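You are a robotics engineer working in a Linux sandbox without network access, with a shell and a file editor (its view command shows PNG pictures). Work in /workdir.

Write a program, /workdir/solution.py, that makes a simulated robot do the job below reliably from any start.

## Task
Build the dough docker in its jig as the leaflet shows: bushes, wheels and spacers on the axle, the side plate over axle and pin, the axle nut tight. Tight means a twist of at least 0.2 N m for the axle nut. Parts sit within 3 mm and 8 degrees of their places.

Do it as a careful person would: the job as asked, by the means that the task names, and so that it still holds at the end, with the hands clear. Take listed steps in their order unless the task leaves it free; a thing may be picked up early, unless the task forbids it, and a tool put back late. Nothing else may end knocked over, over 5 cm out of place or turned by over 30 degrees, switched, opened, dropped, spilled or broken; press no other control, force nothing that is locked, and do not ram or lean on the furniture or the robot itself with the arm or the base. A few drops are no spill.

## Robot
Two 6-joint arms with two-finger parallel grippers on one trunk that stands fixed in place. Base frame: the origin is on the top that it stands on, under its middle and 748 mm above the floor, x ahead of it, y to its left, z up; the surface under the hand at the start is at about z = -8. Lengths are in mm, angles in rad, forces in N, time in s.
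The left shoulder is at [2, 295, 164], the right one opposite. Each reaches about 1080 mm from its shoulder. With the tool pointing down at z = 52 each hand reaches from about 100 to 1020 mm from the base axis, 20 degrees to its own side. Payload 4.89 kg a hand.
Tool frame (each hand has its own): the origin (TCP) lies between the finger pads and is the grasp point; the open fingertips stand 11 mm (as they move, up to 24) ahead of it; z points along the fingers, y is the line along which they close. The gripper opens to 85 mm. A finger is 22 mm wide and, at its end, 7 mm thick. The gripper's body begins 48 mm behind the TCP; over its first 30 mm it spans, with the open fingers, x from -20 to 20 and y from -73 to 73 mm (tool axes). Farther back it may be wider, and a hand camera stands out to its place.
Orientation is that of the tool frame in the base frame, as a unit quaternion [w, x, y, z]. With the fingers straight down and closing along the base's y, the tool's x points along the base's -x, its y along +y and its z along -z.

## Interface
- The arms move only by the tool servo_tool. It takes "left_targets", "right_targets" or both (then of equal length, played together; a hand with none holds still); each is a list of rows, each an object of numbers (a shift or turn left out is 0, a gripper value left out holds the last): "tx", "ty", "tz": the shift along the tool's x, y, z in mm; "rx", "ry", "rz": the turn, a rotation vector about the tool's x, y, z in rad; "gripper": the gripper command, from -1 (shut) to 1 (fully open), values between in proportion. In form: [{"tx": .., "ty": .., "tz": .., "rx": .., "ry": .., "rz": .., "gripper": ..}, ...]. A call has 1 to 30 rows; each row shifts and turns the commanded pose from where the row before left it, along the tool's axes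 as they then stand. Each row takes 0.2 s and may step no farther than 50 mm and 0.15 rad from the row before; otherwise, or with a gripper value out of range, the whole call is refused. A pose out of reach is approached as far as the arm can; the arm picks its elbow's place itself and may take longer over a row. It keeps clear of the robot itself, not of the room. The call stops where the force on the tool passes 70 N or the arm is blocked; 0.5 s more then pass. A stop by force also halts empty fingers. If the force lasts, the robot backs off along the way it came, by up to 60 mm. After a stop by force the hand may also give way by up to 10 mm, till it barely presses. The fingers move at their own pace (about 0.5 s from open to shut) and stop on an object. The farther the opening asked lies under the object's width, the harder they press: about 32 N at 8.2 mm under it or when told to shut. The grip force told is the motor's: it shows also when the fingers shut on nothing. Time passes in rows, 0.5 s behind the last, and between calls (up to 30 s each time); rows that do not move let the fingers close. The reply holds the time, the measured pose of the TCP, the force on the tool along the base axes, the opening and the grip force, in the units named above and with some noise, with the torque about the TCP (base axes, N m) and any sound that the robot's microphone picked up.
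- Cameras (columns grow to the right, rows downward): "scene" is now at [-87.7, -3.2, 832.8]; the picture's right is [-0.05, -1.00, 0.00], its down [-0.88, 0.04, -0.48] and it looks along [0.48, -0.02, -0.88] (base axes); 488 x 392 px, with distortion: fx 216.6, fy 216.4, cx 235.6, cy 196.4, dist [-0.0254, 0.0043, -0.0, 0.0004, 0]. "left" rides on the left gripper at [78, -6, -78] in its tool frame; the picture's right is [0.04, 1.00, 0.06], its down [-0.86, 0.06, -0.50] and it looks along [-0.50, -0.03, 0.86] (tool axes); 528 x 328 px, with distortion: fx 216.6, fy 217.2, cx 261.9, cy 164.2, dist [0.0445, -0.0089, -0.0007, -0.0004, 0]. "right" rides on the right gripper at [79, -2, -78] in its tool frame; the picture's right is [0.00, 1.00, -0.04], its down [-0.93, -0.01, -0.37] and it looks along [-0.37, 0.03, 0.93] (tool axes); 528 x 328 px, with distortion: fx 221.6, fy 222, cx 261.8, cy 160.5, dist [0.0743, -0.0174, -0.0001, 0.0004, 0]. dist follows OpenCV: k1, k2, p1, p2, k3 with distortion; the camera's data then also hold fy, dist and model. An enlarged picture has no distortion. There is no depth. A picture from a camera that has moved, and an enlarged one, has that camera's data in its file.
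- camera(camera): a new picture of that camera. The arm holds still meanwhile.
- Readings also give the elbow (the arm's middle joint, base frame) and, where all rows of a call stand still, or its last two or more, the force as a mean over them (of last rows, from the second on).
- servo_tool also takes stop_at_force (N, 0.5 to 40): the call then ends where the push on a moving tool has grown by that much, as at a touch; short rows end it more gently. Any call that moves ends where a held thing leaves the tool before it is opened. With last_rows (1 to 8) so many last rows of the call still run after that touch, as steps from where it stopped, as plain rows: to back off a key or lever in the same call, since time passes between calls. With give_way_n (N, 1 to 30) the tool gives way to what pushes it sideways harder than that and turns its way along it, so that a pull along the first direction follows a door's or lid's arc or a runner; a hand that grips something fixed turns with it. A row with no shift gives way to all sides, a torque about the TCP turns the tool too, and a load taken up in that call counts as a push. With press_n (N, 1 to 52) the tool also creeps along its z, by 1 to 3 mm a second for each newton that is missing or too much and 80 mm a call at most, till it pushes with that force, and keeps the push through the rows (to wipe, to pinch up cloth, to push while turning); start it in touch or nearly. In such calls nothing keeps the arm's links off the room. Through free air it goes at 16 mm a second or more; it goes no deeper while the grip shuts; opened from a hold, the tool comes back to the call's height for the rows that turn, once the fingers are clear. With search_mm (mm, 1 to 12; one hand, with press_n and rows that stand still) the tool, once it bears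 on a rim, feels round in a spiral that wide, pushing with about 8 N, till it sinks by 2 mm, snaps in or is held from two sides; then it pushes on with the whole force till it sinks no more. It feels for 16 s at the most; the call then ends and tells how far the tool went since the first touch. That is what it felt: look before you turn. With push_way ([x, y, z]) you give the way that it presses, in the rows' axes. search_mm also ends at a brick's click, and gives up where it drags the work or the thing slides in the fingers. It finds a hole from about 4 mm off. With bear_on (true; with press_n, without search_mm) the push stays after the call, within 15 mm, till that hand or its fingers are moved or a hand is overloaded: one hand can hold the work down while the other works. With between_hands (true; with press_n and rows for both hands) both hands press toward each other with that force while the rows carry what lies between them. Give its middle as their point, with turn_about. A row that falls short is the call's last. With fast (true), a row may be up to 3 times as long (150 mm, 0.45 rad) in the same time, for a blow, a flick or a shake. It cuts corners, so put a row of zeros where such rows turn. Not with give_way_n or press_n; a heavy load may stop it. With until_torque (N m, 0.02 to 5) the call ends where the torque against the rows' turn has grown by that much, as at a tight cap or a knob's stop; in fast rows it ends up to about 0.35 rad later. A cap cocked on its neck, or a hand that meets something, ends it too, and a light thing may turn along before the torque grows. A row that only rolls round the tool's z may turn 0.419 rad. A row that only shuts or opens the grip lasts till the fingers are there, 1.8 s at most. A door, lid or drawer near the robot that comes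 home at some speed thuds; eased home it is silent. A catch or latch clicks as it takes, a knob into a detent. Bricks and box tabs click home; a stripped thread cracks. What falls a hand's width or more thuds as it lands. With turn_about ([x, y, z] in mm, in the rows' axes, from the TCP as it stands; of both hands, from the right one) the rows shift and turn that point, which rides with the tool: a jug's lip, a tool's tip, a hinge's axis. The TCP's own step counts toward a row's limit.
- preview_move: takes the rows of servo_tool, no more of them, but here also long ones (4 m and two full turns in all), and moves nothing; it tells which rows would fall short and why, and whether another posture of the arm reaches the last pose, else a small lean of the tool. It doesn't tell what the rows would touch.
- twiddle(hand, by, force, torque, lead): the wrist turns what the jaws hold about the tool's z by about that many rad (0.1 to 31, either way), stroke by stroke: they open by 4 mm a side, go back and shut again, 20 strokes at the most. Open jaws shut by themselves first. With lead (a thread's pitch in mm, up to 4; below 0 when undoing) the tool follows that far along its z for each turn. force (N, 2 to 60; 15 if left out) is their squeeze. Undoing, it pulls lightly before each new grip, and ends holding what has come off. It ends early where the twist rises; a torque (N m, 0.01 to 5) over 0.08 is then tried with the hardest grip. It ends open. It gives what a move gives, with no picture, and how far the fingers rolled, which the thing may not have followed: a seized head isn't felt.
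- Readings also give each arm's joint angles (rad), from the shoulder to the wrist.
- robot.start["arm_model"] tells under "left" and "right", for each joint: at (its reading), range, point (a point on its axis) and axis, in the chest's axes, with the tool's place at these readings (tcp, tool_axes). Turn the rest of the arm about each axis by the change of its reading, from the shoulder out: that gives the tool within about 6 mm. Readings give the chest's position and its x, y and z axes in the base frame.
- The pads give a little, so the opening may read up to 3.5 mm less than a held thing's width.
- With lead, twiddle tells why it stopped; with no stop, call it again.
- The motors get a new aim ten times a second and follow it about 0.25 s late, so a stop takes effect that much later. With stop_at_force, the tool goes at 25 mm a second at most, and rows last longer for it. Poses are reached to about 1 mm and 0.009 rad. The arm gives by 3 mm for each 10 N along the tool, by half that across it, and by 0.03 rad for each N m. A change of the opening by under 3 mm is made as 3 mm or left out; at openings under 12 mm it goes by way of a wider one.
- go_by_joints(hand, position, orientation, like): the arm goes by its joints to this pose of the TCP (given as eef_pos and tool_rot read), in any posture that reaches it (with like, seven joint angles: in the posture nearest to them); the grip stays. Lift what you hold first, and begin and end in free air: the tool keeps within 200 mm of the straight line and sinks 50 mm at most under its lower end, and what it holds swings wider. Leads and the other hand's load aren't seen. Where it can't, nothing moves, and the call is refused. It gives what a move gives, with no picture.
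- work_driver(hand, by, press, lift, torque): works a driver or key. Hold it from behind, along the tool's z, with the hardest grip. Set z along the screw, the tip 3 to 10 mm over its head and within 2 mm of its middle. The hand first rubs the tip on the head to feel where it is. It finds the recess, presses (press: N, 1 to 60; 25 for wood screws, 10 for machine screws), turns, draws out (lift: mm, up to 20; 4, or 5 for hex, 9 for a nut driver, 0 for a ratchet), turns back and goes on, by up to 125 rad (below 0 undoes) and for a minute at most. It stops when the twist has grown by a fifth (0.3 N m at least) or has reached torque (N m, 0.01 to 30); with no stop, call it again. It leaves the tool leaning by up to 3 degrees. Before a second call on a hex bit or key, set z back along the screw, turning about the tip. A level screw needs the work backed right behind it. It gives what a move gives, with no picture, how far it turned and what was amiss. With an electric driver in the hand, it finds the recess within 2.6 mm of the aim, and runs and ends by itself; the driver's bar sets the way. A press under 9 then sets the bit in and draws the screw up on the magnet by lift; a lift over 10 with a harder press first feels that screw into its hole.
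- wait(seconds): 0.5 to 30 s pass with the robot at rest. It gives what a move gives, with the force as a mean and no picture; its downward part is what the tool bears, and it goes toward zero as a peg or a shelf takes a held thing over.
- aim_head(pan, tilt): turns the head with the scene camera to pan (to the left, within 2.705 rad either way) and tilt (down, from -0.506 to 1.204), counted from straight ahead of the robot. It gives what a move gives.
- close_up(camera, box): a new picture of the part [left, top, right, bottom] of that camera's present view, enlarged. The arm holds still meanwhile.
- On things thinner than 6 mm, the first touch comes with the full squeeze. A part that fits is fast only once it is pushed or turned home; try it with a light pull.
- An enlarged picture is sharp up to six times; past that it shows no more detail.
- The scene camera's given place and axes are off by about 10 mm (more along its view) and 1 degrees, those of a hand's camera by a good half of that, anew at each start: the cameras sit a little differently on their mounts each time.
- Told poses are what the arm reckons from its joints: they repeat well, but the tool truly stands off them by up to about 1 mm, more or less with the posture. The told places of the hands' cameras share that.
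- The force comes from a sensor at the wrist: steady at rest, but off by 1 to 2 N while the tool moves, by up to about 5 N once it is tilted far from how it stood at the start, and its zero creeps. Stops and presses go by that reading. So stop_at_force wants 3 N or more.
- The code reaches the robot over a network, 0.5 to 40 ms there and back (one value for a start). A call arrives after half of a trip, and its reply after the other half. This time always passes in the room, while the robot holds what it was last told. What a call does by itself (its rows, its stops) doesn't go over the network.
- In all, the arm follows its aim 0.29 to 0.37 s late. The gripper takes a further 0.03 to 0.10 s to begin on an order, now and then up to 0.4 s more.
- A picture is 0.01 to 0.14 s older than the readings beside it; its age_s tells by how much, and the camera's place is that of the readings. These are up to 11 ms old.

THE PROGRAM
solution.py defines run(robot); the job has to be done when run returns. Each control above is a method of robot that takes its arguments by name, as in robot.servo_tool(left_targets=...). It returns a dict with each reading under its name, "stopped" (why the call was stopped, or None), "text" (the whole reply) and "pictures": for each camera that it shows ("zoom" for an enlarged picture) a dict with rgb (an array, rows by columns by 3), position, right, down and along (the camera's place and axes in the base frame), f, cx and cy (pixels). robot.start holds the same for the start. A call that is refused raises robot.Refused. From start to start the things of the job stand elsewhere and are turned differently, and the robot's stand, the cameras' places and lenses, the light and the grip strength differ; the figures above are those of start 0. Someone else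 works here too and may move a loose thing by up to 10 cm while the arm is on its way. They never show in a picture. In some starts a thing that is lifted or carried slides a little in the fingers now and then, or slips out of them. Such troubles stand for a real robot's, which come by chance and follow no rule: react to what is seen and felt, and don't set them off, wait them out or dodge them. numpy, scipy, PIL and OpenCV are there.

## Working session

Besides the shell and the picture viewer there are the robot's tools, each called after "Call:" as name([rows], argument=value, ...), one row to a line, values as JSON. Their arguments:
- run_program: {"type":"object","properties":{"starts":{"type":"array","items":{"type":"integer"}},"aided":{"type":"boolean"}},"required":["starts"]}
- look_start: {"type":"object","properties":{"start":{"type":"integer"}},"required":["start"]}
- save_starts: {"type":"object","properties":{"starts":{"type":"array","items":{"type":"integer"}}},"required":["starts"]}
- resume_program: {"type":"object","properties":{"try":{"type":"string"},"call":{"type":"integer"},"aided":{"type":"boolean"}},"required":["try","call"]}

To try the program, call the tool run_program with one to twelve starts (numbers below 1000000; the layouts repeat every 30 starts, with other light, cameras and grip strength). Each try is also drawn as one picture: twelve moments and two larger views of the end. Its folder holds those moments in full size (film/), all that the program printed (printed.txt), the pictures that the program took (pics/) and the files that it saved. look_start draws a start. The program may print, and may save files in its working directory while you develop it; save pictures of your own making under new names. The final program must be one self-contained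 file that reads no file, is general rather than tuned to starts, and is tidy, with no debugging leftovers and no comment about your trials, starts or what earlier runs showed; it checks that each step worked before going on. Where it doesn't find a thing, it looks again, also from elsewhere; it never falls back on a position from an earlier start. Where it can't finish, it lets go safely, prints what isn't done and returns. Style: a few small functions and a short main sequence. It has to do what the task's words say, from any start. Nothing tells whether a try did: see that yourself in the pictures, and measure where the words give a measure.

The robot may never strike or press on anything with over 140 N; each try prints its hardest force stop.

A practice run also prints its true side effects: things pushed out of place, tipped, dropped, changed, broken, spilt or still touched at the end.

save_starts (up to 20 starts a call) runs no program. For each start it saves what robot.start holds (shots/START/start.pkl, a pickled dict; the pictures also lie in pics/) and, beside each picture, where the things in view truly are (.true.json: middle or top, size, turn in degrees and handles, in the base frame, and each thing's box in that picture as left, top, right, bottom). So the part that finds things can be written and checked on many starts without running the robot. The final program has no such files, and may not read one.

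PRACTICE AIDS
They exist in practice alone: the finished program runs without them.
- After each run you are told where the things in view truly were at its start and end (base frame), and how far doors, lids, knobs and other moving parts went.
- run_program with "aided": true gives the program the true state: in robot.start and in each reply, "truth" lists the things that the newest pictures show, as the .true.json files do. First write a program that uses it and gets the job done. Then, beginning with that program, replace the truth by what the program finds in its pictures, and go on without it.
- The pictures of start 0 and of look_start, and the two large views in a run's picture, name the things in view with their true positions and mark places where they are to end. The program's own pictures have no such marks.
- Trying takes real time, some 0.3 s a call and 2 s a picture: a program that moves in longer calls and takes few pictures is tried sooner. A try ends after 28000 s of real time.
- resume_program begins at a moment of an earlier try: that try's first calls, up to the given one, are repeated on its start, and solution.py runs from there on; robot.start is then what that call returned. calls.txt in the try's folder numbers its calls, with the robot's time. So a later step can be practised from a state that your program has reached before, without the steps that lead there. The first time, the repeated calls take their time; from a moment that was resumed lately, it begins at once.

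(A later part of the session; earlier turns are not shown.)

```bash
cd /workdir; cat dev/p2_motion.py dev/p3_bench.py
```

```text
# ---------------------------------------------------------------- the arms

SIDE = {"left": 1, "right": -1}
DOWN = np.diag([-1.0, 1.0, -1.0])
UPPER_ARM, FOREARM, WRIST_OFFSET, WRIST_LINK, TOOL_LENGTH = 425, 392, 134, 100, 242
JOINT_LIMITS = np.array([[-2.2, -1.5, 0.3, -1.0, 0.4, -2.95], [2.2, 1.7, 2.76, 4.6, 2.75, 2.95]])
MAST = [((0, 0, 20), (0, 0, 170), 48), ((-20, 0, 200), (-110, 0, 800), 45)]
ROW_KEYS = ("tx", "ty", "tz", "rx", "ry", "rz")


def tool_axes(pose):
    return turn(pose[3]) @ DOWN @ tip(pose[4])


def backed(pose, dz):
    """The pose, drawn up by dz and back the way that the hand leans."""
    return pose + dz * np.r_[turn(pose[3]) @ [pose[4], 0, 1], 0, 0]


def fingertip(gap):
    """How far the fingertips stand ahead of the TCP at this opening."""
    return np.interp(gap, [0, 22, 35, 50, 65, 75, 85], [24, 24.2, 23.3, 21.1, 17.8, 14.8, 11])


def balls(capsules):
    """Rows of (x, y, z, radius) that fill the given (end, end, radius) capsules."""
    return np.vstack([np.linspace([*a, r], [*b, r], int(np.linalg.norm(np.subtract(a, b)) / r) + 2)
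                      for a, b, r in capsules])


def hand_balls(pose, gap, load=0):
    """Balls that fill the hand with its camera and a load of this radius."""
    half, end = gap / 2, fingertip(gap)
    capsules = [((0, -25, -68), (0, 25, -68), 20), ((0, 0, -112), (0, 0, -260), 43),
                ((-45, 0, -98), (-45, 0, -115), 23), ((45, 0, -108), (86, 0, -92), 25)]
    if load:
        capsules.append(((5 - load, 0, end - 4), (load - 5, 0, end - 4), 5))
    for s in (-1, 1):
        capsules += [((-8, s * (half + 4), end - 4), (8, s * (half + 4), end - 4), 4),
                     ((0, s * (half + 7), end - 14), (0, s * (half + 7), end - 45), 9),
                     ((0, s * (half + 15), end - 52), (0, s * (46 + half / 4), -60), 17)]
    body = balls(capsules)
    body[:, :3] = body[:, :3] @ tool_axes(pose).T + pose[:3]
    return body


def gap_between(a, b):
    return (cdist(a[:, :3], b[:, :3]) - a[:, 3:] - b[:, 3]).min()


def line(a, b, step=40):
    """The poses that lead from a to b in even steps."""
    span = np.subtract(b, a)
    count = max(np.linalg.norm(span[:3]) / step, np.linalg.norm(span[3:]) / 0.13)
    return np.linspace(a, b, int(count) + 2)[1:]


class Arm:
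    """One arm: its readings, its geometry and its moves."""

    def __init__(self, robot, side):
        self.robot, self.side, self.reading = robot, side, robot.start
        self.base = np.add(robot.start["chest position"], robot.start["arm_model"][side]["point"][0])
        self.camera = Camera(robot, side, self)
        self.lookouts = self.parked = None  # its poses for searching the table, and its body at the first of them
        self.frame = self.scale = None  # the docker frame's place and size, as this hand has measured them
        self.holds = self.hold = None  # the kind of part in the fingers, and its place against the hand
        self.knocks = 0  # how often the force limit has stopped it

    def read(self, name):
        return np.array(self.reading[f"{self.side}_{name}"])

    @property
    def gap(self):
        return float(self.read("finger_gap"))

    @property
    def axes(self):
        return Rotation.from_quat(np.roll(self.read("tool_rot"), -1)).as_matrix()

    @property
    def pose(self):
        axes = self.axes
        yaw, lean = np.arctan2(-axes[0, 1], axes[1, 1]), np.arctan2(axes[2, 0], -axes[2, 2])
        return self.unwound([*self.read("eef_pos"), yaw, lean])

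    @property
    def load(self):
        return np.r_[placed(self.hold[:3], self.pose, 1), self.pose[3] + self.hold[3], 0]

    def hand(self, pose, gap):
        return hand_balls(pose, gap, RADIUS.get(self.holds, 0))

    def body(self, pose):
        """Balls that fill what the other arm has to keep off, with this one at the pose."""
        arm = np.vstack([balls(self.posture(pose)[1]), hand_balls(pose, 85)])
        return np.vstack([arm + [0, 0, 0, 32], balls(MAST)])

    def unwound(self, pose):
        """The same pose, with its yaw counted from the middle of the wrist's range."""
        pose, (joints, _) = np.array(pose, float), self.posture(pose)
        middle = SIDE[self.side] * (joints[5] - joints[0])
        pose[3] = middle + wrap(pose[3] - middle)
        return pose

    def posture(self, pose):
        """The joint angles at this pose, elbow up, and the links as capsules from the base out."""
        mirror, axes = np.diag([1, -SIDE[self.side], 1]), tool_axes(pose)
        wrist = pose[:3] - TOOL_LENGTH * axes[:, 2]
        x, y, z = mirror @ (wrist - self.base)
        ahead = np.sqrt(max(x * x + y * y - WRIST_OFFSET ** 2, 0))
        pan = np.arctan2(y, x) - np.arctan2(WRIST_OFFSET, ahead)
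        rest = turn(-pan) @ mirror @ axes @ mirror @ DOWN
        pitch, bend, roll = Rotation.from_matrix(rest).as_euler("YXZ")
        out, up = ahead - WRIST_LINK * np.cos(pitch), z + WRIST_LINK * np.sin(pitch)
        fold = np.arccos(np.clip((out ** 2 + up ** 2 - UPPER_ARM ** 2 - FOREARM ** 2)
                                 / (2 * UPPER_ARM * FOREARM), -1, 1))
        lift = np.arctan2(out, up) - np.arctan2(FOREARM * np.sin(fold), UPPER_ARM + FOREARM * np.cos(fold))
        ex, ez = UPPER_ARM * np.sin(lift), UPPER_ARM * np.cos(lift)
        links = [((0, 0, -130), (0, 0, 0), 72), ((0, 0, 0), (0, 155, 0), 62), ((0, 138, 0), (ex, 138, ez), 52),
                 ((ex, 25, ez), (ex, 145, ez), 60), ((ex, 7, ez), (out, 7, up), 42),
                 ((out, -10, up), (out, WRIST_OFFSET, up), 45),
                 ((out, WRIST_OFFSET, up), (ahead, WRIST_OFFSET, z), 48)]
        frame = mirror @ turn(pan)
        return (np.array([pan, lift, fold, lift + fold - pitch, np.pi / 2 - bend, -roll]),
                [(self.base + frame @ a, self.base + frame @ b, r) for a, b, r in links])

    def rows(self, poses):
        """The argument of servo_tool that leads from here through these poses."""
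        rows, place, axes = [], self.read("eef_pos"), self.axes
        for pose in poses:
            twist = Rotation.from_matrix(axes.T @ tool_axes(pose)).as_rotvec()
            rows.append(dict(zip(ROW_KEYS, map(float, [*(axes.T @ (pose[:3] - place)), *twist]))))
            place, axes = pose[:3], tool_axes(pose)
        return {f"{self.side}_targets": rows}

    def reaches(self, poses):
        thinned = poses[::-(len(poses) // 30 + 1)][::-1]
        return "fall short" not in self.robot.preview_move(**self.rows(thinned))["text"]

    def call(self, control, **arguments):
        """Use a control that moves this arm; tell why it stopped early, if it did."""
        self.reading = getattr(self.robot, control)(**arguments)
        stop = self.reading["stopped"] or ""
        if self.holds and (self.gap < 4 or "left the tool" in stop):
            self.lose()
        if "passed its limit" in stop:
            self.knocks += 1
            if self.knocks > 4:
                raise Stuck(f"the {self.side} hand keeps running into something")
        return stop

    def lose(self):
        """Open the fingers after a slip, since they may have shut on the axle."""
        kind, self.holds = self.holds, None
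        self.grip(WIDTH[kind] + 10)
        raise Trouble(f"the {kind} slipped out of the fingers")

    def follow(self, poses):
        """Go through the poses, and aim at the last one anew while the hand is off it."""
        for first in range(0, len(poses) + 60, 30):
            stop = self.call("servo_tool", **self.rows(poses[min(first, len(poses) - 1):first + 30]))
            if stop:
                raise Trouble(stop)
            off = np.linalg.norm(self.pose[:3] - poses[:first + 30][-1][:3])
            if off > 20:
                break
            if off < 2.5 and first + 30 >= len(poses):
                return
        raise Trouble(f"the {self.side} hand fell short")

    def move(self, pose, step=25):
        self.follow(line(self.pose, self.unwound(pose), step))

    def feel(self, pose, force, step=3):
        """Move straight toward the pose; tell whether a touch ended the move."""
        step = max(step, np.linalg.norm(pose[:3] - self.pose[:3]) / 29)
        rows = self.rows(line(self.pose, self.unwound(pose), step))
        stop = self.call("servo_tool", **rows, stop_at_force=force)
        if stop and "force" not in stop:
            raise Trouble(stop)
        return bool(stop)

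    def grip(self, gap):
        self.call("servo_tool", **{f"{self.side}_targets": [{"gripper": float(min(gap, 85) / 42.5 - 1)}]})

    def let_go(self):
        self.holds = None
        self.grip(self.gap + 12)

    def search(self):
        """Bear down lightly and feel round till the load sinks."""
        self.call("servo_tool", **{f"{self.side}_targets": [{"tz": 0}] * 2}, press_n=8, search_mm=3)


# ---------------------------------------------------------------- the bench

HALF_DEPTH, HALF_LENGTH = 448, 615  # of the table, which has walls behind it and beyond its right end
# Boxes (x0, x1, half width, height) that enclose the jig with the docker, the leaning leaflet and the walls.
BULK = {"jig": [(-35, 205, 50, 14.5), (-24, 200, 24, 24), (41, 63, 24, 74), (136, 200, 24, 100), (57, 192, 15, 103),
                (-28, 28, 14, 138), (-22, 22, 22, 138), (-14, 14, 28, 138), (-13, 65, 13, 170)],
        "leaflet": [(x - 101, 100, 214, 1.7 * (x + 16)) for x in range(0, 160, 16)],
        "back wall": [(HALF_DEPTH - 15, 3000, 3000, 3000)], "end wall": [(HALF_LENGTH + 60, 3000, 3000, 3000)]}
# Poses of the left hand (the right one mirrors them) from which, or past which, the table is searched.
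LOOKOUTS = [(500, 400, 400, 0, 0), (280, 210, 260, 1.5, 0.4), (440, 160, 420, 0, 0), (380, 330, 300, -1.5, 0.3),
            (440, 210, 260, -1.5, 0), (280, 170, 260, -0.8, 0.4), (400, 480, 300, 0.5, 0.4)]
HOVER = 72


class Bench:
    """The robot at its table: what is known to stand where, and the ways between."""

    def __init__(self, robot):
        self.arms = {side: Arm(robot, side) for side in SIDE}
        self.workers = []  # the arms whose cameras have measured the jig
        self.scene = Camera(robot, "scene")
        self.scale, self.table, self.fixtures = 0.97, np.array([340.0, 0, -5, 0, 0]), {}
        self.parts, self.wood, self.surveyed = [], np.empty((0, 3)), False
        self.astray = set()  # the kinds of which a part may lie askew or on something
        self.blanks = []  # the (kind, place) pairs that a close look did not bear out
        self.tried = []  # the grasps tried in the present step
        self.tight = False  # whether the nut has taken the torque
        self.random = np.random.default_rng(0)

    def other(self, arm):
        return next(other for other in self.arms.values() if other is not arm)

    def loaded_arm(self):
        return next((arm for arm in self.arms.values() if arm.holds), None)

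    def arm_at_axle(self):
        return next((arm for arm in self.workers
                     if np.linalg.norm((arm.pose - raised(arm.frame, 200))[:3]) < 110), None)

    def room(self, body):
        """How far each of these balls keeps from the fixtures; below 0 where it is in one."""
        room = np.full(len(body), np.inf)
        for name, (place, scale) in self.fixtures.items():
            x, y, z = ((body[:, :3] - place[:3]) @ turn(place[3])).T[:, :, None]
            x0, x1, half, height = scale * np.array(BULK[name]).T
            outside = np.array([np.maximum(x0 - x, x - x1), abs(y) - half, z - height])
            distance = np.linalg.norm(np.maximum(outside, 0), axis=0) + np.minimum(outside.max(0), 0)
            room = np.minimum(room, distance.min(1) - body[:, 3])
        return room

    def in_the_open(self, points, eye, margin):
        """Which points lie well over the table, where the eye sees them past the fixtures."""
        rays = np.linspace(points, points + 0.6 * (eye - points), 60).reshape(-1, 3)
        within = (abs((points - self.table[:3]) @ turn(self.table[3])) < [HALF_DEPTH - 45, HALF_LENGTH, 999]).all(-1)
        return within & (self.room(np.c_[rays, np.full(len(rays), margin)]).reshape(60, -1).min(0) > 0)

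    def forget(self, place):
        self.parts = [(kind, known) for kind, known in self.parts if np.linalg.norm((known - place)[:2]) > 13]

    def note(self, kind, place):
        self.forget(place)
        self.parts.append((kind, place))

    def blank(self, kind, place):
        return any(name == kind and np.linalg.norm((place - blank)[:2]) < 6 for name, blank in self.blanks)

    def doubt(self, kind):
        """Ask for a new survey after a failure. A place where grasps keep failing is set aside for a while."""
        self.surveyed = False
        self.astray.add(kind)
        same = [grasp for grasp in self.tried if np.linalg.norm((grasp.place - self.tried[-1].place)[:2]) < 8]
        if len(same) % 3 == 0:
            for grasp in same:
                self.blanks.append((grasp.kind, grasp.place))
                self.forget(grasp.place)

    def scan(self, camera, x, y, wanted, lenience=0):
        """Note the parts and the loose wood seen round this spot; the lenience is for the wanted kind."""
        middle, reach = np.array([x, y, self.table[2]]), 140
        view = camera.look(middle, reach + 20)
        if view is None:
            return
        found = [(merit, kind, place) for kind, (least, *_) in LOOKS.items()
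                 for merit, place in view.spot(kind, middle, self.scale, reach, least - lenience * (kind == wanted),
                                               TILTS[kind] if kind in self.astray & {wanted} else (0,))]
        for _, kind, place in sorted(found, key=lambda entry: entry[0]):
            if self.in_the_open(raised(place, 26)[:3], view.eye, 0) and not self.blank(kind, place):
                self.note(kind, place)
        steps = np.arange(-reach, reach, 6)
        grid = middle + [(dx, dy, 14) for dx in steps for dy in steps]
        red, green, blue = view.colour(grid).T + 5
        warm = (red > 1.5 * blue) & (red > 1.1 * green) & view.shows(grid) & self.in_the_open(grid, view.eye, 8)
        wood = np.vstack([self.wood, grid[binary_opening(warm.reshape(len(steps), -1), np.ones((2, 2))).ravel()]])
        self.wood = wood[cdist(wood[:, :2], [(0, 0)] + [place[:2] for _, place in self.parts]).min(1) > 22]

    def clutter(self, but=None):
        """Balls that fill the loose things, but for the part at the given place."""
        things = [np.c_[self.wood + [0, 0, dz], np.full(len(self.wood), 4)] for dz in (-8, 12, 32)]
        for kind, place in self.parts:
            if place is not but:
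                half, radius = (28, 14) if kind == "plate" else (0, RADIUS[kind] * self.scale)
                things.append(balls([(*placed([(-half, 0, 5), (half, 0, 5)], place, self.scale), radius)]))
        return np.vstack(things + [balls(MAST)])

    def clearance(self, arm, pose, gap, beside):
        """How far the arm keeps from table, fixtures, itself and the balls beside it; below 0 if out of reach."""
        joints, links = arm.posture(pose)
        if (joints < JOINT_LIMITS[0]).any() or (joints > JOINT_LIMITS[1]).any():
            return -100
        hand, wrist = arm.hand(pose, gap), balls(links[5:])
        whole = np.vstack([hand, wrist, balls(links[2:5])])
        return min(self.room(whole).min(), gap_between(whole, beside), gap_between(hand, balls(links[4:5])) + 15,
                   gap_between(np.vstack([hand, wrist]), balls(links[:3])) - 25,
                   (whole[:, 2] - whole[:, 3])[whole[:, 3] > 18].min() - self.table[2])

    def ease(self, arm, pose, gap, clutter):
        """The least room that the hand has on its way down to the pose, with the other one parked."""
        return min(gap_between(hand_balls(pose, gap), clutter),
                   *(self.clearance(arm, backed(pose, dz), gap, self.other(arm).parked) for dz in (0, HOVER)))

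    def routes(self, start, goal):
        """Ways from start to goal as lists of corners, the plainest first."""
        yield [start, goal]
        low, high = sorted([start, goal], key=lambda pose: pose[2])
        for rise, share in itertools.product((0, 60, 130, 200), (0.7, 0.4, 0)):
            foot = low + share * (high - low) * [1, 1, 0, 1, 1]
            corners = [low, foot, raised(foot, high[2] + rise - low[2]), raised(high, rise), high]
            yield corners if low is start else corners[::-1]
        bound = np.r_[np.maximum(np.maximum(abs(start[:2]), abs(goal[:2])), 480), 500, 9, 1]
        for spread in np.linspace(0.2, 1, 1500):
            detour = spread * self.random.normal([40, 0, 120, 0, 0], [110, 110, 80, 0.6, 0.3], (2, 5))
            yield [start, *np.clip([start, goal] + detour, -bound, bound), goal]

    def rise(self, arm):
        """Draw the hand up if it is down among the things."""
        for dz in range(0, 200, 10):
            pose = backed(arm.pose, dz)
            if pose[2] > self.table[2] + HOVER - 10 and self.room(arm.hand(pose, arm.gap)).min() > -3:
                return arm.move(backed(pose, 30)) if dz else None

    def go(self, arm, goal):
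        """Bring the hand to the pose by a way that is clear and stays above the loose things."""
        self.rise(arm)
        start, goal = arm.pose, arm.unwound(goal)
        if (abs(goal - start) < [3, 3, 3, 0.03, 0.03]).all():
            return
        beside = self.other(arm).body(self.other(arm).pose)
        here, there = (self.clearance(arm, pose, arm.gap, beside) for pose in (start, goal))
        needed = min(25, here - 3, max(there - 3, -4))
        lowest = min(start[2], goal[2]) - 1
        ways = (np.vstack([line(a, b) for a, b in zip(corners, corners[1:])]) for corners in self.routes(start, goal))
        clear = (way for way in ways
                 if all(pose[2] > lowest and self.clearance(arm, pose, arm.gap, beside) > needed for pose in way))
        for way in itertools.islice(clear, 25):
            if arm.reaches(way):
                return arm.follow(way)
        raise Trouble(f"the {arm.side} hand finds no clear way")

    def park(self, lookout=0):
        for arm in sorted(self.arms.values(), key=lambda arm: -SIDE[arm.side] * arm.pose[1]):
            self.go(arm, arm.lookouts[lookout])

    def reach(self, arm, goal):
        """Park the other hand, and bring this one to the pose."""
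        self.go(self.other(arm), self.other(arm).lookouts[0])
        self.go(arm, goal)
```

```bash
cd /workdir; cat dev/p4_job.py; cat dev/p9_debug.py
```

```text
# ---------------------------------------------------------------- finding things

def find_table(bench):
    """Find the table as the oblong whose rim is cooler in colour than what lies beyond; note the walls."""
    def contrast(place, band):
        rims = [oblong(-HALF_DEPTH - d, HALF_DEPTH + d, HALF_LENGTH + d, 0, 40) for d in (-band, band)]
        inside, outside = (np.log(view.colour(placed(rim, place, 1)) + 5) @ [-1, 0.75, 0.25] for rim in rims)
        return np.clip(inside - outside, -0.2, 0.2).mean()

    view = bench.scene.look(bench.table[:3], 900)
    for band in (28, 12):
        places = [bench.table + band * np.array([x, y, 0, yaw / 400, 0])
                  for x, y, yaw in itertools.product(range(-5, 6), repeat=3)]
        bench.table = best((contrast(place, band), place) for place in places)
    bench.fixtures.update({"back wall": (bench.table, 1), "end wall": (bench.table - [0, 0, 0, np.pi / 2, 0], 1)})


def place_lookouts(bench):
    """Give each arm its lookouts, drawn in as far as the walls ask."""
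    for arm in bench.arms.values():
        arm.lookouts = np.multiply(LOOKOUTS, [1.0, SIDE[arm.side], 1, SIDE[arm.side], 1])
        for pose, _ in itertools.product(arm.lookouts, range(15)):
            if bench.clearance(arm, pose, 85, balls(MAST)) < 30:
                pose[:2] *= 0.98
        arm.parked = arm.body(arm.lookouts[0])


def find_jig(bench):
    view = bench.scene.look([350, 0, 0], 350)
    score, place = view.match("jig", np.array([260, 0, bench.table[2], 0, 0]), bench.scale, 240,
                              np.arange(-0.8, 0.81, 0.025), 2)[0]
    if score < 0.33:
        raise Trouble("the jig is not to be seen")
    bench.fixtures["jig"] = place, bench.scale


def find_leaflet(bench):
    view, found = bench.scene.look([[550, 0, 0], [700, 0, 250]], 380), []
    for scale, y in itertools.product(np.arange(0.86, 1.15, 0.02), range(-200, 201, 100)):
        place = np.array([620, y, bench.table[2], 0, 0])
        for reach, sway, cell in ((150, 0.5, 10), (40, 0.1, 7), (25, 0.05, 4)):
            score, place = view.match("leaflet", place, scale, reach, place[3] + np.linspace(-sway, sway, 13), cell)[0]
        found.append((score, place, scale))
    score, place, scale = max(found, key=lambda entry: entry[0])
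    if score < 0.55:
        raise Trouble("the leaflet is not to be seen")
    bench.fixtures["leaflet"] = place, scale


def over_frame(bench, yaw, lean, offset):
    """The pose, turned against the jig, that has the frame's top at this offset in the tool's axes."""
    jig = bench.fixtures["jig"][0]
    pose = np.array([0, 0, 0, jig[3] + yaw, lean])
    pose[:3] = placed([26, 0, 155], jig, bench.scale) - tool_axes(pose) @ offset
    return pose


def overlook_jig(bench, arm):
    """Correct the jig's rough place by a look from high above it."""
    jig = bench.fixtures["jig"][0]
    bench.reach(arm, over_frame(bench, bench.random.normal(0, 0.1), 0, (-10, 0, 130)))
    view = arm.camera.look_at("jig", jig, bench.scale, 50)
    matches = [view.match("jig", raised(jig, dz), bench.scale, 60, jig[3] + np.linspace(-0.06, 0.06, 7), 1.5)[0]
               for dz in (-20, -10, 0, 10, 20)]
    place = best(matches + [(0.3, jig)])
    bench.fixtures["jig"] = raised(place, jig[2] - place[2]), bench.scale


def measure_jig(bench, arm):
    """Look at the jig from all round: that gives its place and size, and the hand camera's mount."""
    arm.camera.mount[:], sightings = 0, []
    if bench.other(arm).frame is None:
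        overlook_jig(bench, arm)
    for yaw, lean, offset in ((0, 0, (40, 0, 110)), (1.3, 0, (0, 0, 60)), (1.3, 0.5, (0, 0, 60)),
                              (-1.3, -0.4, (0, 0, 60)), (-1.3, 0, (0, 0, 60)), (0, 0, (-26, 0, 50))):
        bench.reach(arm, over_frame(bench, yaw * SIDE[arm.side] + bench.random.normal(0, 0.03), lean, offset))
        sightings += [(arm.camera.look_at(kind, *bench.fixtures["jig"], 22), kind) for kind in ("jig", "frame")]
    places, bench.scale = calibrate(sightings, *bench.fixtures["jig"], 1)
    bench.fixtures["jig"], bench.table[2] = (places["jig"], bench.scale), places["jig"][2]
    arm.frame, arm.scale = sightings[-1][0].refine("frame", places["frame"], bench.scale), bench.scale
    bench.workers.append(arm)


def adjust_scene_camera(bench):
    calibrate([(bench.scene.look_at("jig", *bench.fixtures["jig"], 50), "jig")], *bench.fixtures["jig"], 0)


def from_lookouts(bench, look, *arguments):
    """Have a look, and have it again with the arms elsewhere while it fails."""
    for lookout in range(len(LOOKOUTS)):
        with suppress(Trouble):
            bench.park(lookout)
        try:
            return look(bench, *arguments)
        except Trouble as trouble:
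            reason = trouble
    raise reason


def survey(bench, kind, lenience):
    """Search the whole table anew; the hand cameras join in while no part of this kind shows."""
    bench.wood = np.empty((0, 3))
    for camera in [bench.scene] + [arm.camera for arm in bench.workers]:
        for tile in itertools.product((-290, -30, 230), range(-520, 521, 260)):
            bench.scan(camera, *(bench.table[:2] + tile), kind, lenience)
        if kind in dict(bench.parts):
            bench.surveyed = True
            return
    bench.astray.add(kind)
    raise Trouble(f"no {kind} is to be seen")


def search(bench, kind, lenience=0):
    """Whether a part of this kind is noted, after a survey if one is due."""
    if not bench.surveyed or kind not in dict(bench.parts):
        with suppress(Trouble):
            from_lookouts(bench, survey, kind, lenience)
    return kind in dict(bench.parts)


def get_bearings(bench):
    find_table(bench)
    place_lookouts(bench)
    for look in (find_leaflet, find_jig):
        from_lookouts(bench, look)
    for arm in bench.arms.values():
        try:
            from_lookouts(bench, measure_jig, arm)
        except Trouble as trouble:
            print(f"The {arm.side} hand is left out: {trouble}.")
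    if not bench.workers:
        raise Stuck("neither hand could measure the jig")
    for look in (adjust_scene_camera, find_leaflet):
        from_lookouts(bench, look)


def sightings(arm, kind, guess, reach, least, *ways):
    """(merit, place) wherever the hand camera shows such a part near the guess."""
    view = arm.camera.look_at(kind, guess, arm.scale, reach + 6)
    return view.spot(kind, guess, arm.scale, reach, least, *ways) if view else []


def sight(arm, kind, guess, reach):
    """The place of a level part that is expected near the guess, or None."""
    return best(sightings(arm, kind, guess, reach, 0.33, [tilt for tilt in TILTS[kind] if tilt % np.pi == 0]))


def locate(bench, arm, kind, guess):
    """The place of a loose part, or None. One that may lie on something is looked at from two sides."""
    guess = raised(guess, arm.frame[2] - guess[2])
    if kind not in bench.astray:
        return best(sightings(arm, kind, guess, 25, 0.7 if kind == "spacer" else 0.5, TILTS[kind]))
    asides = [np.r_[placed([20, y, 10], arm.pose, 1), arm.pose[3:]] for y in (-55, 55)]
    looks, slopes = [], []
    for pose in (arm.pose, best((bench.clearance(arm, p, arm.gap, bench.other(arm).parked), p) for p in asides)):
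        bench.go(arm, pose)
        looks.append(sightings(arm, kind, guess, 25, 0.35, TILTS[kind], (0, 10, 20)))
        slopes.append(np.r_[arm.camera.slope(guess), 1, 0, 0])
    found, parallax = looks[0] + looks[1], slopes[0] - slopes[1]
    for (merit, first), (more, second) in itertools.product(*looks):
        apart = change(kind, first, second + (first[2] - second[2]) * slopes[1])
        rise = apart @ parallax / (parallax @ parallax)
        rise = rise if first[2] + rise > guess[2] + 3 else guess[2] - first[2]
        misfit = np.linalg.norm((apart - rise * parallax) * [1, 1, 0, 10, 40])
        found.append((merit + more - 0.04 * misfit, first + rise * slopes[0]))
    return best(entry for entry in found if entry[0] > 0.8)


def find_rider(bench, arm, kind, place):
    """The (kind, place) of a part that lies on this one, or None."""
    top, reach = raised(place, arm.scale * HEIGHT[kind]), 0.8 * RADIUS[kind]
    view = arm.camera.look(top[:3], 55)
    return best((merit, (other, spot)) for other in LOOKS if view and other != kind
                for merit, spot in view.spot(other, top, arm.scale, reach, LOOKS[other][0])
                if np.linalg.norm((spot - top)[:2]) < reach and not bench.blank(other, spot))


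# ---------------------------------------------------------------- taking and setting down

LEANS = (-0.55, -0.3, 0, 0.3, 0.6, 1.02)

# A grasp is fit if the part can be mounted as it is held. Any other one serves to lay the part
# elsewhere, with the hand at the lean that rights it best, and leaves it with the tilt `rest`.
Grasp = namedtuple("Grasp", "arm kind place pose width opening fit laying rest")


def pinch(point, yaw, lean, gap):
    """The pose that has the fingers' lowest corners at the point's height, on both sides of it."""
    pose = np.r_[raised(point, 11 * np.sin(abs(lean)))[:3], yaw, lean]
    pose[:3] -= tool_axes(pose)[:, 2] * fingertip(gap) + turn(yaw)[:, 0] * 8 * lean
    return pose


def grasps(arm, kind, place):
    """All the ways in which this hand might take the part. A tilted one can't be righted by a grasp across it."""
    tilt, long = place[4], kind == "plate"
    waist = arm.scale * (WAIST[kind] * np.cos(tilt) + tilting(kind, tilt)[1][2])
    length = 2 * RADIUS[kind] * abs(np.cos(tilt)) + HEIGHT[kind] * np.sin(tilt)
    steps = range(0, 20, 5 if long or 0 < tilt < np.pi else 2 if kind == "wheel" else 1)
    for step, lean, play, shift in itertools.product(steps, LEANS, (14, 7), (0, -20, 20) if long else (0,)):
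        across = steps.step == 5 and step % 2
        width = arm.scale * (length if across else WIDTH[kind])
        point = placed([0 if across else shift, 0, max(waist - shift * tilt - 6, 1.2)], place, 1)
        pose = arm.unwound(pinch(point, place[3] + step * np.pi / 10, lean, width))
        flat = 0.25 + wrap(lean + (tilt if step else -tilt) - 0.25, 2 * np.pi if kind == "nut" else np.pi)
        laying = lean if across else np.clip(flat, min(LEANS), max(LEANS))
        fit = not (lean or tilt or shift or across)
        yield Grasp(arm, kind, place, pose, width, min(width + play, 85), fit, laying, abs(flat - laying))


def choose(bench, parts):
    """The grasp with the most room and the least bother; one like those already tried counts less."""
    def merit(grasp, clutter):
        arm, _, place, pose, width, opening, fit, _, rest = grasp
        room = bench.ease(arm, pose, opening, clutter)
        bother = 1.5 * (not fit) + 3 * rest + abs(pose[4]) + 0.1 * abs(pose[3]) - SIDE[arm.side] * pose[1] / 1000
        bother += sum(bench.random.uniform(0, 2) + (old.arm is arm) * (1 + np.cos(pose[3] - old.pose[3])) / 2
                      for old in bench.tried if np.linalg.norm((place - old.place)[:2]) < 20)
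        return min(room, 3) + min(room, 20) / 20 + (opening - width) / 10 - bother

    parts = [(kind, place, bench.clutter(place)) for kind, place in parts]
    return best((merit(grasp, clutter), grasp) for kind, place, clutter in parts for arm in bench.workers
                for grasp in grasps(arm, kind, place))


def approach(bench, parts):
    """Bring an open hand over one of these parts; give the grasp as a close look corrects it."""
    for allowed in (6, 8, 12):
        grasp = choose(bench, parts)
        arm, kind, known = grasp[:3]
        bench.tried.append(grasp)
        bench.reach(arm, backed(grasp.pose, HOVER))
        arm.grip(grasp.opening)
        bench.forget(known)
        place = locate(bench, arm, kind, known)
        if place is None:
            bench.blanks.append((kind, known))
            break
        bench.note(kind, place)
        parts, shift = [(kind, place)], change(kind, known, place)
        if np.linalg.norm(shift * [1, 1, 1, 40, 40]) < allowed:
            return grasp._replace(place=place, pose=grasp.pose + shift)
        bench.tried.pop()
    bench.scan(arm.camera, *known[:2], kind)
    raise Trouble(f"the {kind} is not where it was seen")


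def approach_cover(bench):
    """Bring a hand over the largest part that rests on something; give the grasp to lay it aside, or None."""
    for kind, place in sorted(bench.parts, key=lambda part: -RADIUS[part[0]]):
        bench.astray.add(kind)
        with suppress(Trouble):
            grasp = approach(bench, [(kind, place)])
            if grasp.place[2] > grasp.arm.frame[2] + 3 or 0 < grasp.place[4] < np.pi / 2:
                return grasp._replace(fit=False)
            bench.tried.pop()
    return None


def approach_next(bench, kind):
    """Bring a hand over a part of this kind, or over one that covers it. In the end, doubtful places will do."""
    if not search(bench, kind):
        cover, bench.blanks = approach_cover(bench), []
        if cover:
            return cover
        if not search(bench, kind, lenience=0.25):
            raise Stuck(f"no {kind} is to be seen")
    grasp = approach(bench, [part for part in bench.parts if part[0] == kind])
    rider = find_rider(bench, *grasp[:3])
    if rider:
        bench.astray.add(rider[0])
        return approach(bench, [rider])._replace(fit=False)
    return grasp


def take(bench, grasp):
    """Feel down to the part and shut the fingers on it. For the thin plate, they first feel for the table."""
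    arm, kind, place, pose, width, opening = grasp[:6]
    growth, tolerance = fingertip(width) - fingertip(opening), 3 if grasp.fit else min(10, 0.6 * width)
    deeper = growth + 4 if kind == "plate" else 0
    bench.go(arm, backed(pose, HOVER - 10))
    if arm.feel(backed(pose, 5), 6) or arm.feel(raised(pose, -deeper), 4, 1) or deeper:
        arm.move(raised(arm.pose, growth + 0.8))
    if arm.pose[2] > pose[2] + 16:
        raise Trouble(f"something is in the way at the {kind}")
    arm.grip(max(width - tolerance - 3, 0))
    bench.forget(place)
    if abs(arm.gap - width) > tolerance:
        arm.grip(opening)
        raise Trouble(f"the fingers missed the {kind}")
    arm.holds, arm.hold = kind, np.r_[(place - arm.pose)[:3] @ turn(pose[3]) * [1, 0, 1], place[3] - pose[3]]
    arm.grip(0)


def free_spot(bench, grasp):
    """The (place, pose) at which the grasped part is best laid on the table, to be easy to take again."""
    arm, clutter, options = grasp.arm, np.vstack([bench.clutter(), [*grasp.place[:3], 30]]), []
    for x, y in itertools.product(range(200, 500, 30), range(-330, 331, 30)):
        ball = np.array([[x, y, arm.frame[2], RADIUS[arm.holds]]])
        free = min(bench.room(ball)[0] - 30, gap_between(ball, clutter), np.hypot(x, abs(y) - abs(arm.base[1])) - 300)
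        for yaw in (arm.pose[3], 0, -1.5, 1.5) if free > 5 else ():
            poses = [pinch(ball[0], yaw, lean, arm.gap) for lean in (grasp.laying, grasp.pose[4], 0)]
            room = min(15, *(bench.ease(arm, pose, arm.gap + 12, clutter) for pose in poses))
            merit = min(free, 40) + 3 * room - np.linalg.norm((poses[0] - arm.pose) * [1, 1, 0, 50, 0]) / 20
            options.append((merit, (np.r_[ball[0, :3], yaw + arm.hold[3], 0], poses[0])))
    return best(options)


def lay_down(bench, arm):
    """Lay the held part on a free spot of the table."""
    bench.rise(arm)
    place, pose = free_spot(bench, bench.tried[-1])
    bench.reach(arm, raised(pose, HOVER))
    if not arm.feel(raised(pose, 10), 5):
        arm.feel(raised(pose, -4), 4, 1)
    bench.note(arm.holds, place)
    arm.let_go()
    arm.move(raised(pose, HOVER))


# ---------------------------------------------------------------- building

STEPS = ["bush"] + ["wheel", "spacer"] * 4 + ["wheel", "bush", "plate", "nut"]
FIRST_SEAT, SHOULDER, AXLE_TIP = 21.3, 151.8, 167.5
STAGGER, PALM, PITCH, TORQUE = np.pi / 20, 42, 1.0, 0.35
ATTEMPTS = 30


def seat(arm, step):
    """Where this step's part belongs, as this hand sees the frame. The wheels' pins are staggered."""
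    kind = STEPS[step]
    stacked = FIRST_SEAT + sum(HEIGHT[under] for under in STEPS[:step])
    foot = {"plate": (26, 0, SHOULDER), "nut": (0, 0, SHOULDER + HEIGHT["plate"])}.get(kind, (0, 0, stacked))
    stagger = (STAGGER if step % 4 == 3 else -STAGGER) if kind == "wheel" else 0
    return np.r_[placed(foot, arm.frame, arm.scale), arm.frame[3] + stagger, 0]


def headroom(arm, place):
    """How far the axle's tip stands above this place."""
    return arm.frame[2] + arm.scale * AXLE_TIP - place[2]


def height_on_axle(bench, arm, step):
    """How far above its seat this step's part shows on the axle: 0 if it is home, None if it isn't there."""
    kind, goal = STEPS[step], seat(arm, step)
    for yaw in (0, 0.7, -0.7):
        try:
            bench.reach(arm, over_frame(bench, yaw, -0.25, (-30, 0, 65)))
        except Trouble:
            continue
        for height in (0, headroom(arm, goal) - 4):
            place, slope = sight(arm, kind, raised(goal, height), 10), arm.camera.slope(raised(goal, height))
            if place is not None:
                offset = (goal - place)[:2]
                rise = offset @ slope / (slope @ slope) if height else 0
                if np.linalg.norm(offset - rise * slope) < 3:
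                    return height + rise
    return None


def line_up(bench, arm, goal):
    """Bring the held part over the axle and look how it sits; give the pose that puts it at the goal."""
    kind, pose = arm.holds, np.r_[goal[:2], goal[2] - arm.hold[2], goal[3], 0]
    bench.reach(arm, raised(pose, headroom(arm, goal) + 25))
    place = sight(arm, kind, arm.load, 12)
    if place is None or place[4] or np.linalg.norm((place - arm.load)[:2]) > 1.8 + 0.2 * len(bench.tried):
        raise Trouble(f"the {kind} has slid in the fingers")
    twist = change(kind, place, goal)[3]
    pose[:2], pose[3] = (goal[:3] + turn(twist) @ (arm.pose[:3] - place[:3]))[:2], arm.pose[3] + twist
    arm.move(raised(pose, headroom(arm, goal) + 6))
    return pose


def take_on_axle(bench, arm, step, height):
    """Grip a part where it is caught on the axle; give the pose that puts it in its seat."""
    grasp = next(grasp for grasp in grasps(arm, STEPS[step], raised(seat(arm, step), height)) if grasp.fit)
    bench.tried.append(grasp)
    arm.grip(grasp.opening)
    take(bench, grasp)
    return raised(grasp.pose, -height)


def lower(arm, pose, enough):
    """Feel the held part down toward the pose, till it is no more than this much above it."""
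    aim, first = pose[:2], raised(pose, max(enough - 6, -2))
    for attempt in range(6):
        arm.feel(np.r_[aim, min(first[2], arm.pose[2]), first[3:]], 9, 1.5)
        if arm.gap < arm.scale * WIDTH[arm.holds] - 5:
            arm.lose()
        if np.linalg.norm((arm.pose - pose)[:2]) > 7:
            break
        if arm.pose[2] < pose[2] + enough:
            return
        if 1 < attempt < 5:
            arm.search()
        aim = arm.pose[:2]
    raise Trouble(f"the {arm.holds} does not go on")


def tighten(bench, arm):
    """Run the nut down till it is tight; one that has jammed before is eased off first."""
    arm.holds = None
    if bench.tight:
        bench.tight = False
        arm.call("twiddle", hand=arm.side, by=-6, lead=-PITCH)
    for _ in range(6):
        bench.tight = "torque asked" in arm.call("twiddle", hand=arm.side, by=20, lead=PITCH, torque=TORQUE)
        if bench.tight:
            return


def push_home(bench, arm, step, pose):
    """Put the held part down the axle toward the pose and let go of it."""
    kind, above = STEPS[step], headroom(arm, seat(arm, step))
    lower(arm, pose, above - {"nut": 1.5, "plate": 11}.get(kind, 20))
    if kind == "nut":
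        tighten(bench, arm)
    else:
        arm.feel(raised(pose, max(-2, above + arm.hold[2] - PALM)), 6)
    arm.let_go()
    arm.move(raised(arm.pose, pose[2] + above + 25 - arm.pose[2]))


def advance(bench, step, height):
    """Do what this step's part needs next: to be laid down, pushed on from this height on the axle, or fetched."""
    if bench.loaded_arm():
        return lay_down(bench, bench.loaded_arm())
    if height is not None:
        arm = bench.arm_at_axle()
        return push_home(bench, arm, step, take_on_axle(bench, arm, step, height))
    grasp = approach_next(bench, STEPS[step])
    take(bench, grasp)
    if grasp.fit:
        push_home(bench, grasp.arm, step, line_up(bench, grasp.arm, seat(grasp.arm, step)))


def build(bench, step):
    """Do one step of the leaflet, anew as long as its part doesn't show in its seat."""
    kind, height, bench.tried = STEPS[step], None, []
    for _ in range(ATTEMPTS):
        try:
            advance(bench, step, height)
        except Trouble as trouble:
            print(f"step {step + 1}: {trouble}")
            if not bench.loaded_arm():
                bench.doubt(kind)
        arm = bench.arm_at_axle()
        height = height_on_axle(bench, arm, step) if arm and not arm.holds else None
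        if height == 0 and (bench.tight or kind != "nut"):
            return
    raise Stuck(f"the {kind} could not be fitted")


def run(robot):
    bench, done = Bench(robot), 0
    try:
        get_bearings(bench)
        for step in range(len(STEPS)):
            build(bench, step)
            done += 1
    except (Stuck, Trouble, robot.Refused) as trouble:
        print(f"Stopped: {trouble}. Not fitted: {', '.join(STEPS[done:])}.")
    try:
        if bench.loaded_arm():
            lay_down(bench, bench.loaded_arm())
        bench.park()
    except (Stuck, Trouble, robot.Refused) as trouble:
        print(f"The hands are not parked: {trouble}.")


# ======== debugging (not in the final)
import pickle,time
np.set_printoptions(precision=1,suppress=True,linewidth=170)
LOG=open('log.txt','w'); SIGHTS=[]; PICS=[]
def log(*a): print(*a,file=LOG,flush=True)
def fmt(x):
    if isinstance(x,np.ndarray): return '['+' '.join(('%.1f' if i<3 else '%.2f')%v for i,v in enumerate(x))+']' if x.ndim==1 else str(x.shape)
    if isinstance(x,(tuple,list)): return '('+','.join(fmt(v) for v in x if not isinstance(v,Bench))+')'
    if isinstance(x,Arm): return x.side
    if isinstance(x,Camera): return x.name
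    if isinstance(x,float): return '%.1f'%x
    return str(x)
def traced(f):
    def g(*a,**k):
        log('>',f.__name__,fmt(a)); t=time.process_time()
        try: r=f(*a,**k)
        except Exception as e: log('! ',f.__name__,repr(e)); raise
        log('<',f.__name__,fmt(r),'cpu %.1f'%(time.process_time()-t)); return r
    g.__name__=f.__name__
    return g
for _n in 'find_jig find_leaflet measure_jig adjust_scene_camera locate approach approach_cover find_rider take free_spot height_on_axle take_on_axle line_up lower tighten build'.split(): globals()[_n]=traced(globals()[_n])
_survey=survey
def survey(b,kind,*a):
    t=time.process_time()
    try: _survey(b,kind,*a)
    finally: log('SURVEY',kind,len(b.parts),fmt(sorted(b.parts,key=lambda p:p[0]!=kind)),'wood',len(b.wood),'cpu %.0f'%(time.process_time()-t))
_sightings=sightings
def sightings(arm,kind,guess,*a):
    n=len(PICS); f=_sightings(arm,kind,guess,*a); r=best(f)
    if len(PICS)>n:
        v=View(PICS[-1],arm.camera.mount,kind=="nut")
        SIGHTS.append(dict(n=n,call=PICS[-1]['call'],side=arm.side,kind=kind,guess=guess,found=r,mount=arm.camera.mount.copy(),scale=arm.scale,pose=arm.pose,holds=arm.holds,args=a))
        T=[(t['centre'],t['tilt']) for t in PICS[-1]['truth'] or [] if kind in t['name'] and np.linalg.norm(t['centre']-raised(guess,7)[:3])<(35 if guess[2]<5 else 12)]
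        log('  SIGHT',PICS[-1]['call'],kind,fmt(guess),'->',None if r is None else fmt(np.r_[r[:3]-guess[:3],r[3:]])+' ev %.2f'%v.evidence(kind,r,arm.scale),T or '')
    return f
_init=Bench.__init__; BENCH=[]
def _i(s,r): _init(s,r); BENCH.append(s)
Bench.__init__=_i
class Spy:
    def __init__(s,r): s.r=r; s.start=r.start; s.Refused=r.Refused; s.n=0
    def __getattr__(s,k):
        def f(**a):
            r=getattr(s.r,k)(**a); s.n+=1
            if k=='close_up': PICS.append(dict(r['pictures']['zoom'],call=s.n,cam=a['camera'],truth=r.get('truth')))
            elif k=='preview_move':
                if 'fall short' in r['text']: log('   preview',r['text'][:200].replace('\n',' '))
            elif k!='camera':
                h=a.get('hand') or ('left' if 'left_targets' in a else 'right')
                extra=[l for l in r['text'].split('\n') if l and not l.startswith(('left_','right_','t:','chest','head','stopped','left joints','right joints'))]
                log('   %d %s %s t%.0f'%(s.n,k[:5],h[0],r['t']),len(a.get(h+'_targets',[])),{x:y for x,y in a.items() if 'targets' not in x} or '',r[h+'_eef_pos'],'F',r[h+'_ft_force'],'gap',r[h+'_finger_gap'],r[h+'_grasp_force'],(r['stopped'] or '').replace('; the commanded pose now lies on the row\'s line, as far along as the tool got',''),extra or '')
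            return r
        return f
_run=run
def run(robot):
    t=time.time(); spy=Spy(robot)
    try:
        _run(spy)
        if 'EXTRA' in globals(): EXTRA(BENCH[0])
    finally:
        b=BENCH[0]
        log('FIX',fmt(b.table),{k:(fmt(p),round(s,3)) for k,(p,s) in b.fixtures.items()},[(fmt(a.frame),a.scale,fmt(a.camera.mount)) for a in b.arms.values()])
        pickle.dump(dict(pics=PICS,sights=SIGHTS,fix=b.fixtures,table=b.table,scene=b.scene.mount,arms={s:(a.frame,a.scale,a.camera.mount) for s,a in b.arms.items()}),open('dbg.pkl','wb'))
        print('real %.0f s, %d calls, %d pics'%(time.time()-t,spy.n,len(PICS)))
```

```bash
cd /workdir; dev/mk.sh p9_debug.py; awk 'length>120' dev/p0_head.py dev/p1_vision.py dev/p2_motion.py dev/p3_bench.py dev/p4_job.py | wc -l; python3 -c "
for n in (15012,23180,26333,27444,28555,29666,30777,31888,32999): print(n,n%30)"
```

```text
1292 ../solution.py
0
15012 12
23180 20
26333 23
27444 24
28555 25
29666 26
30777 27
31888 28
32999 29
```

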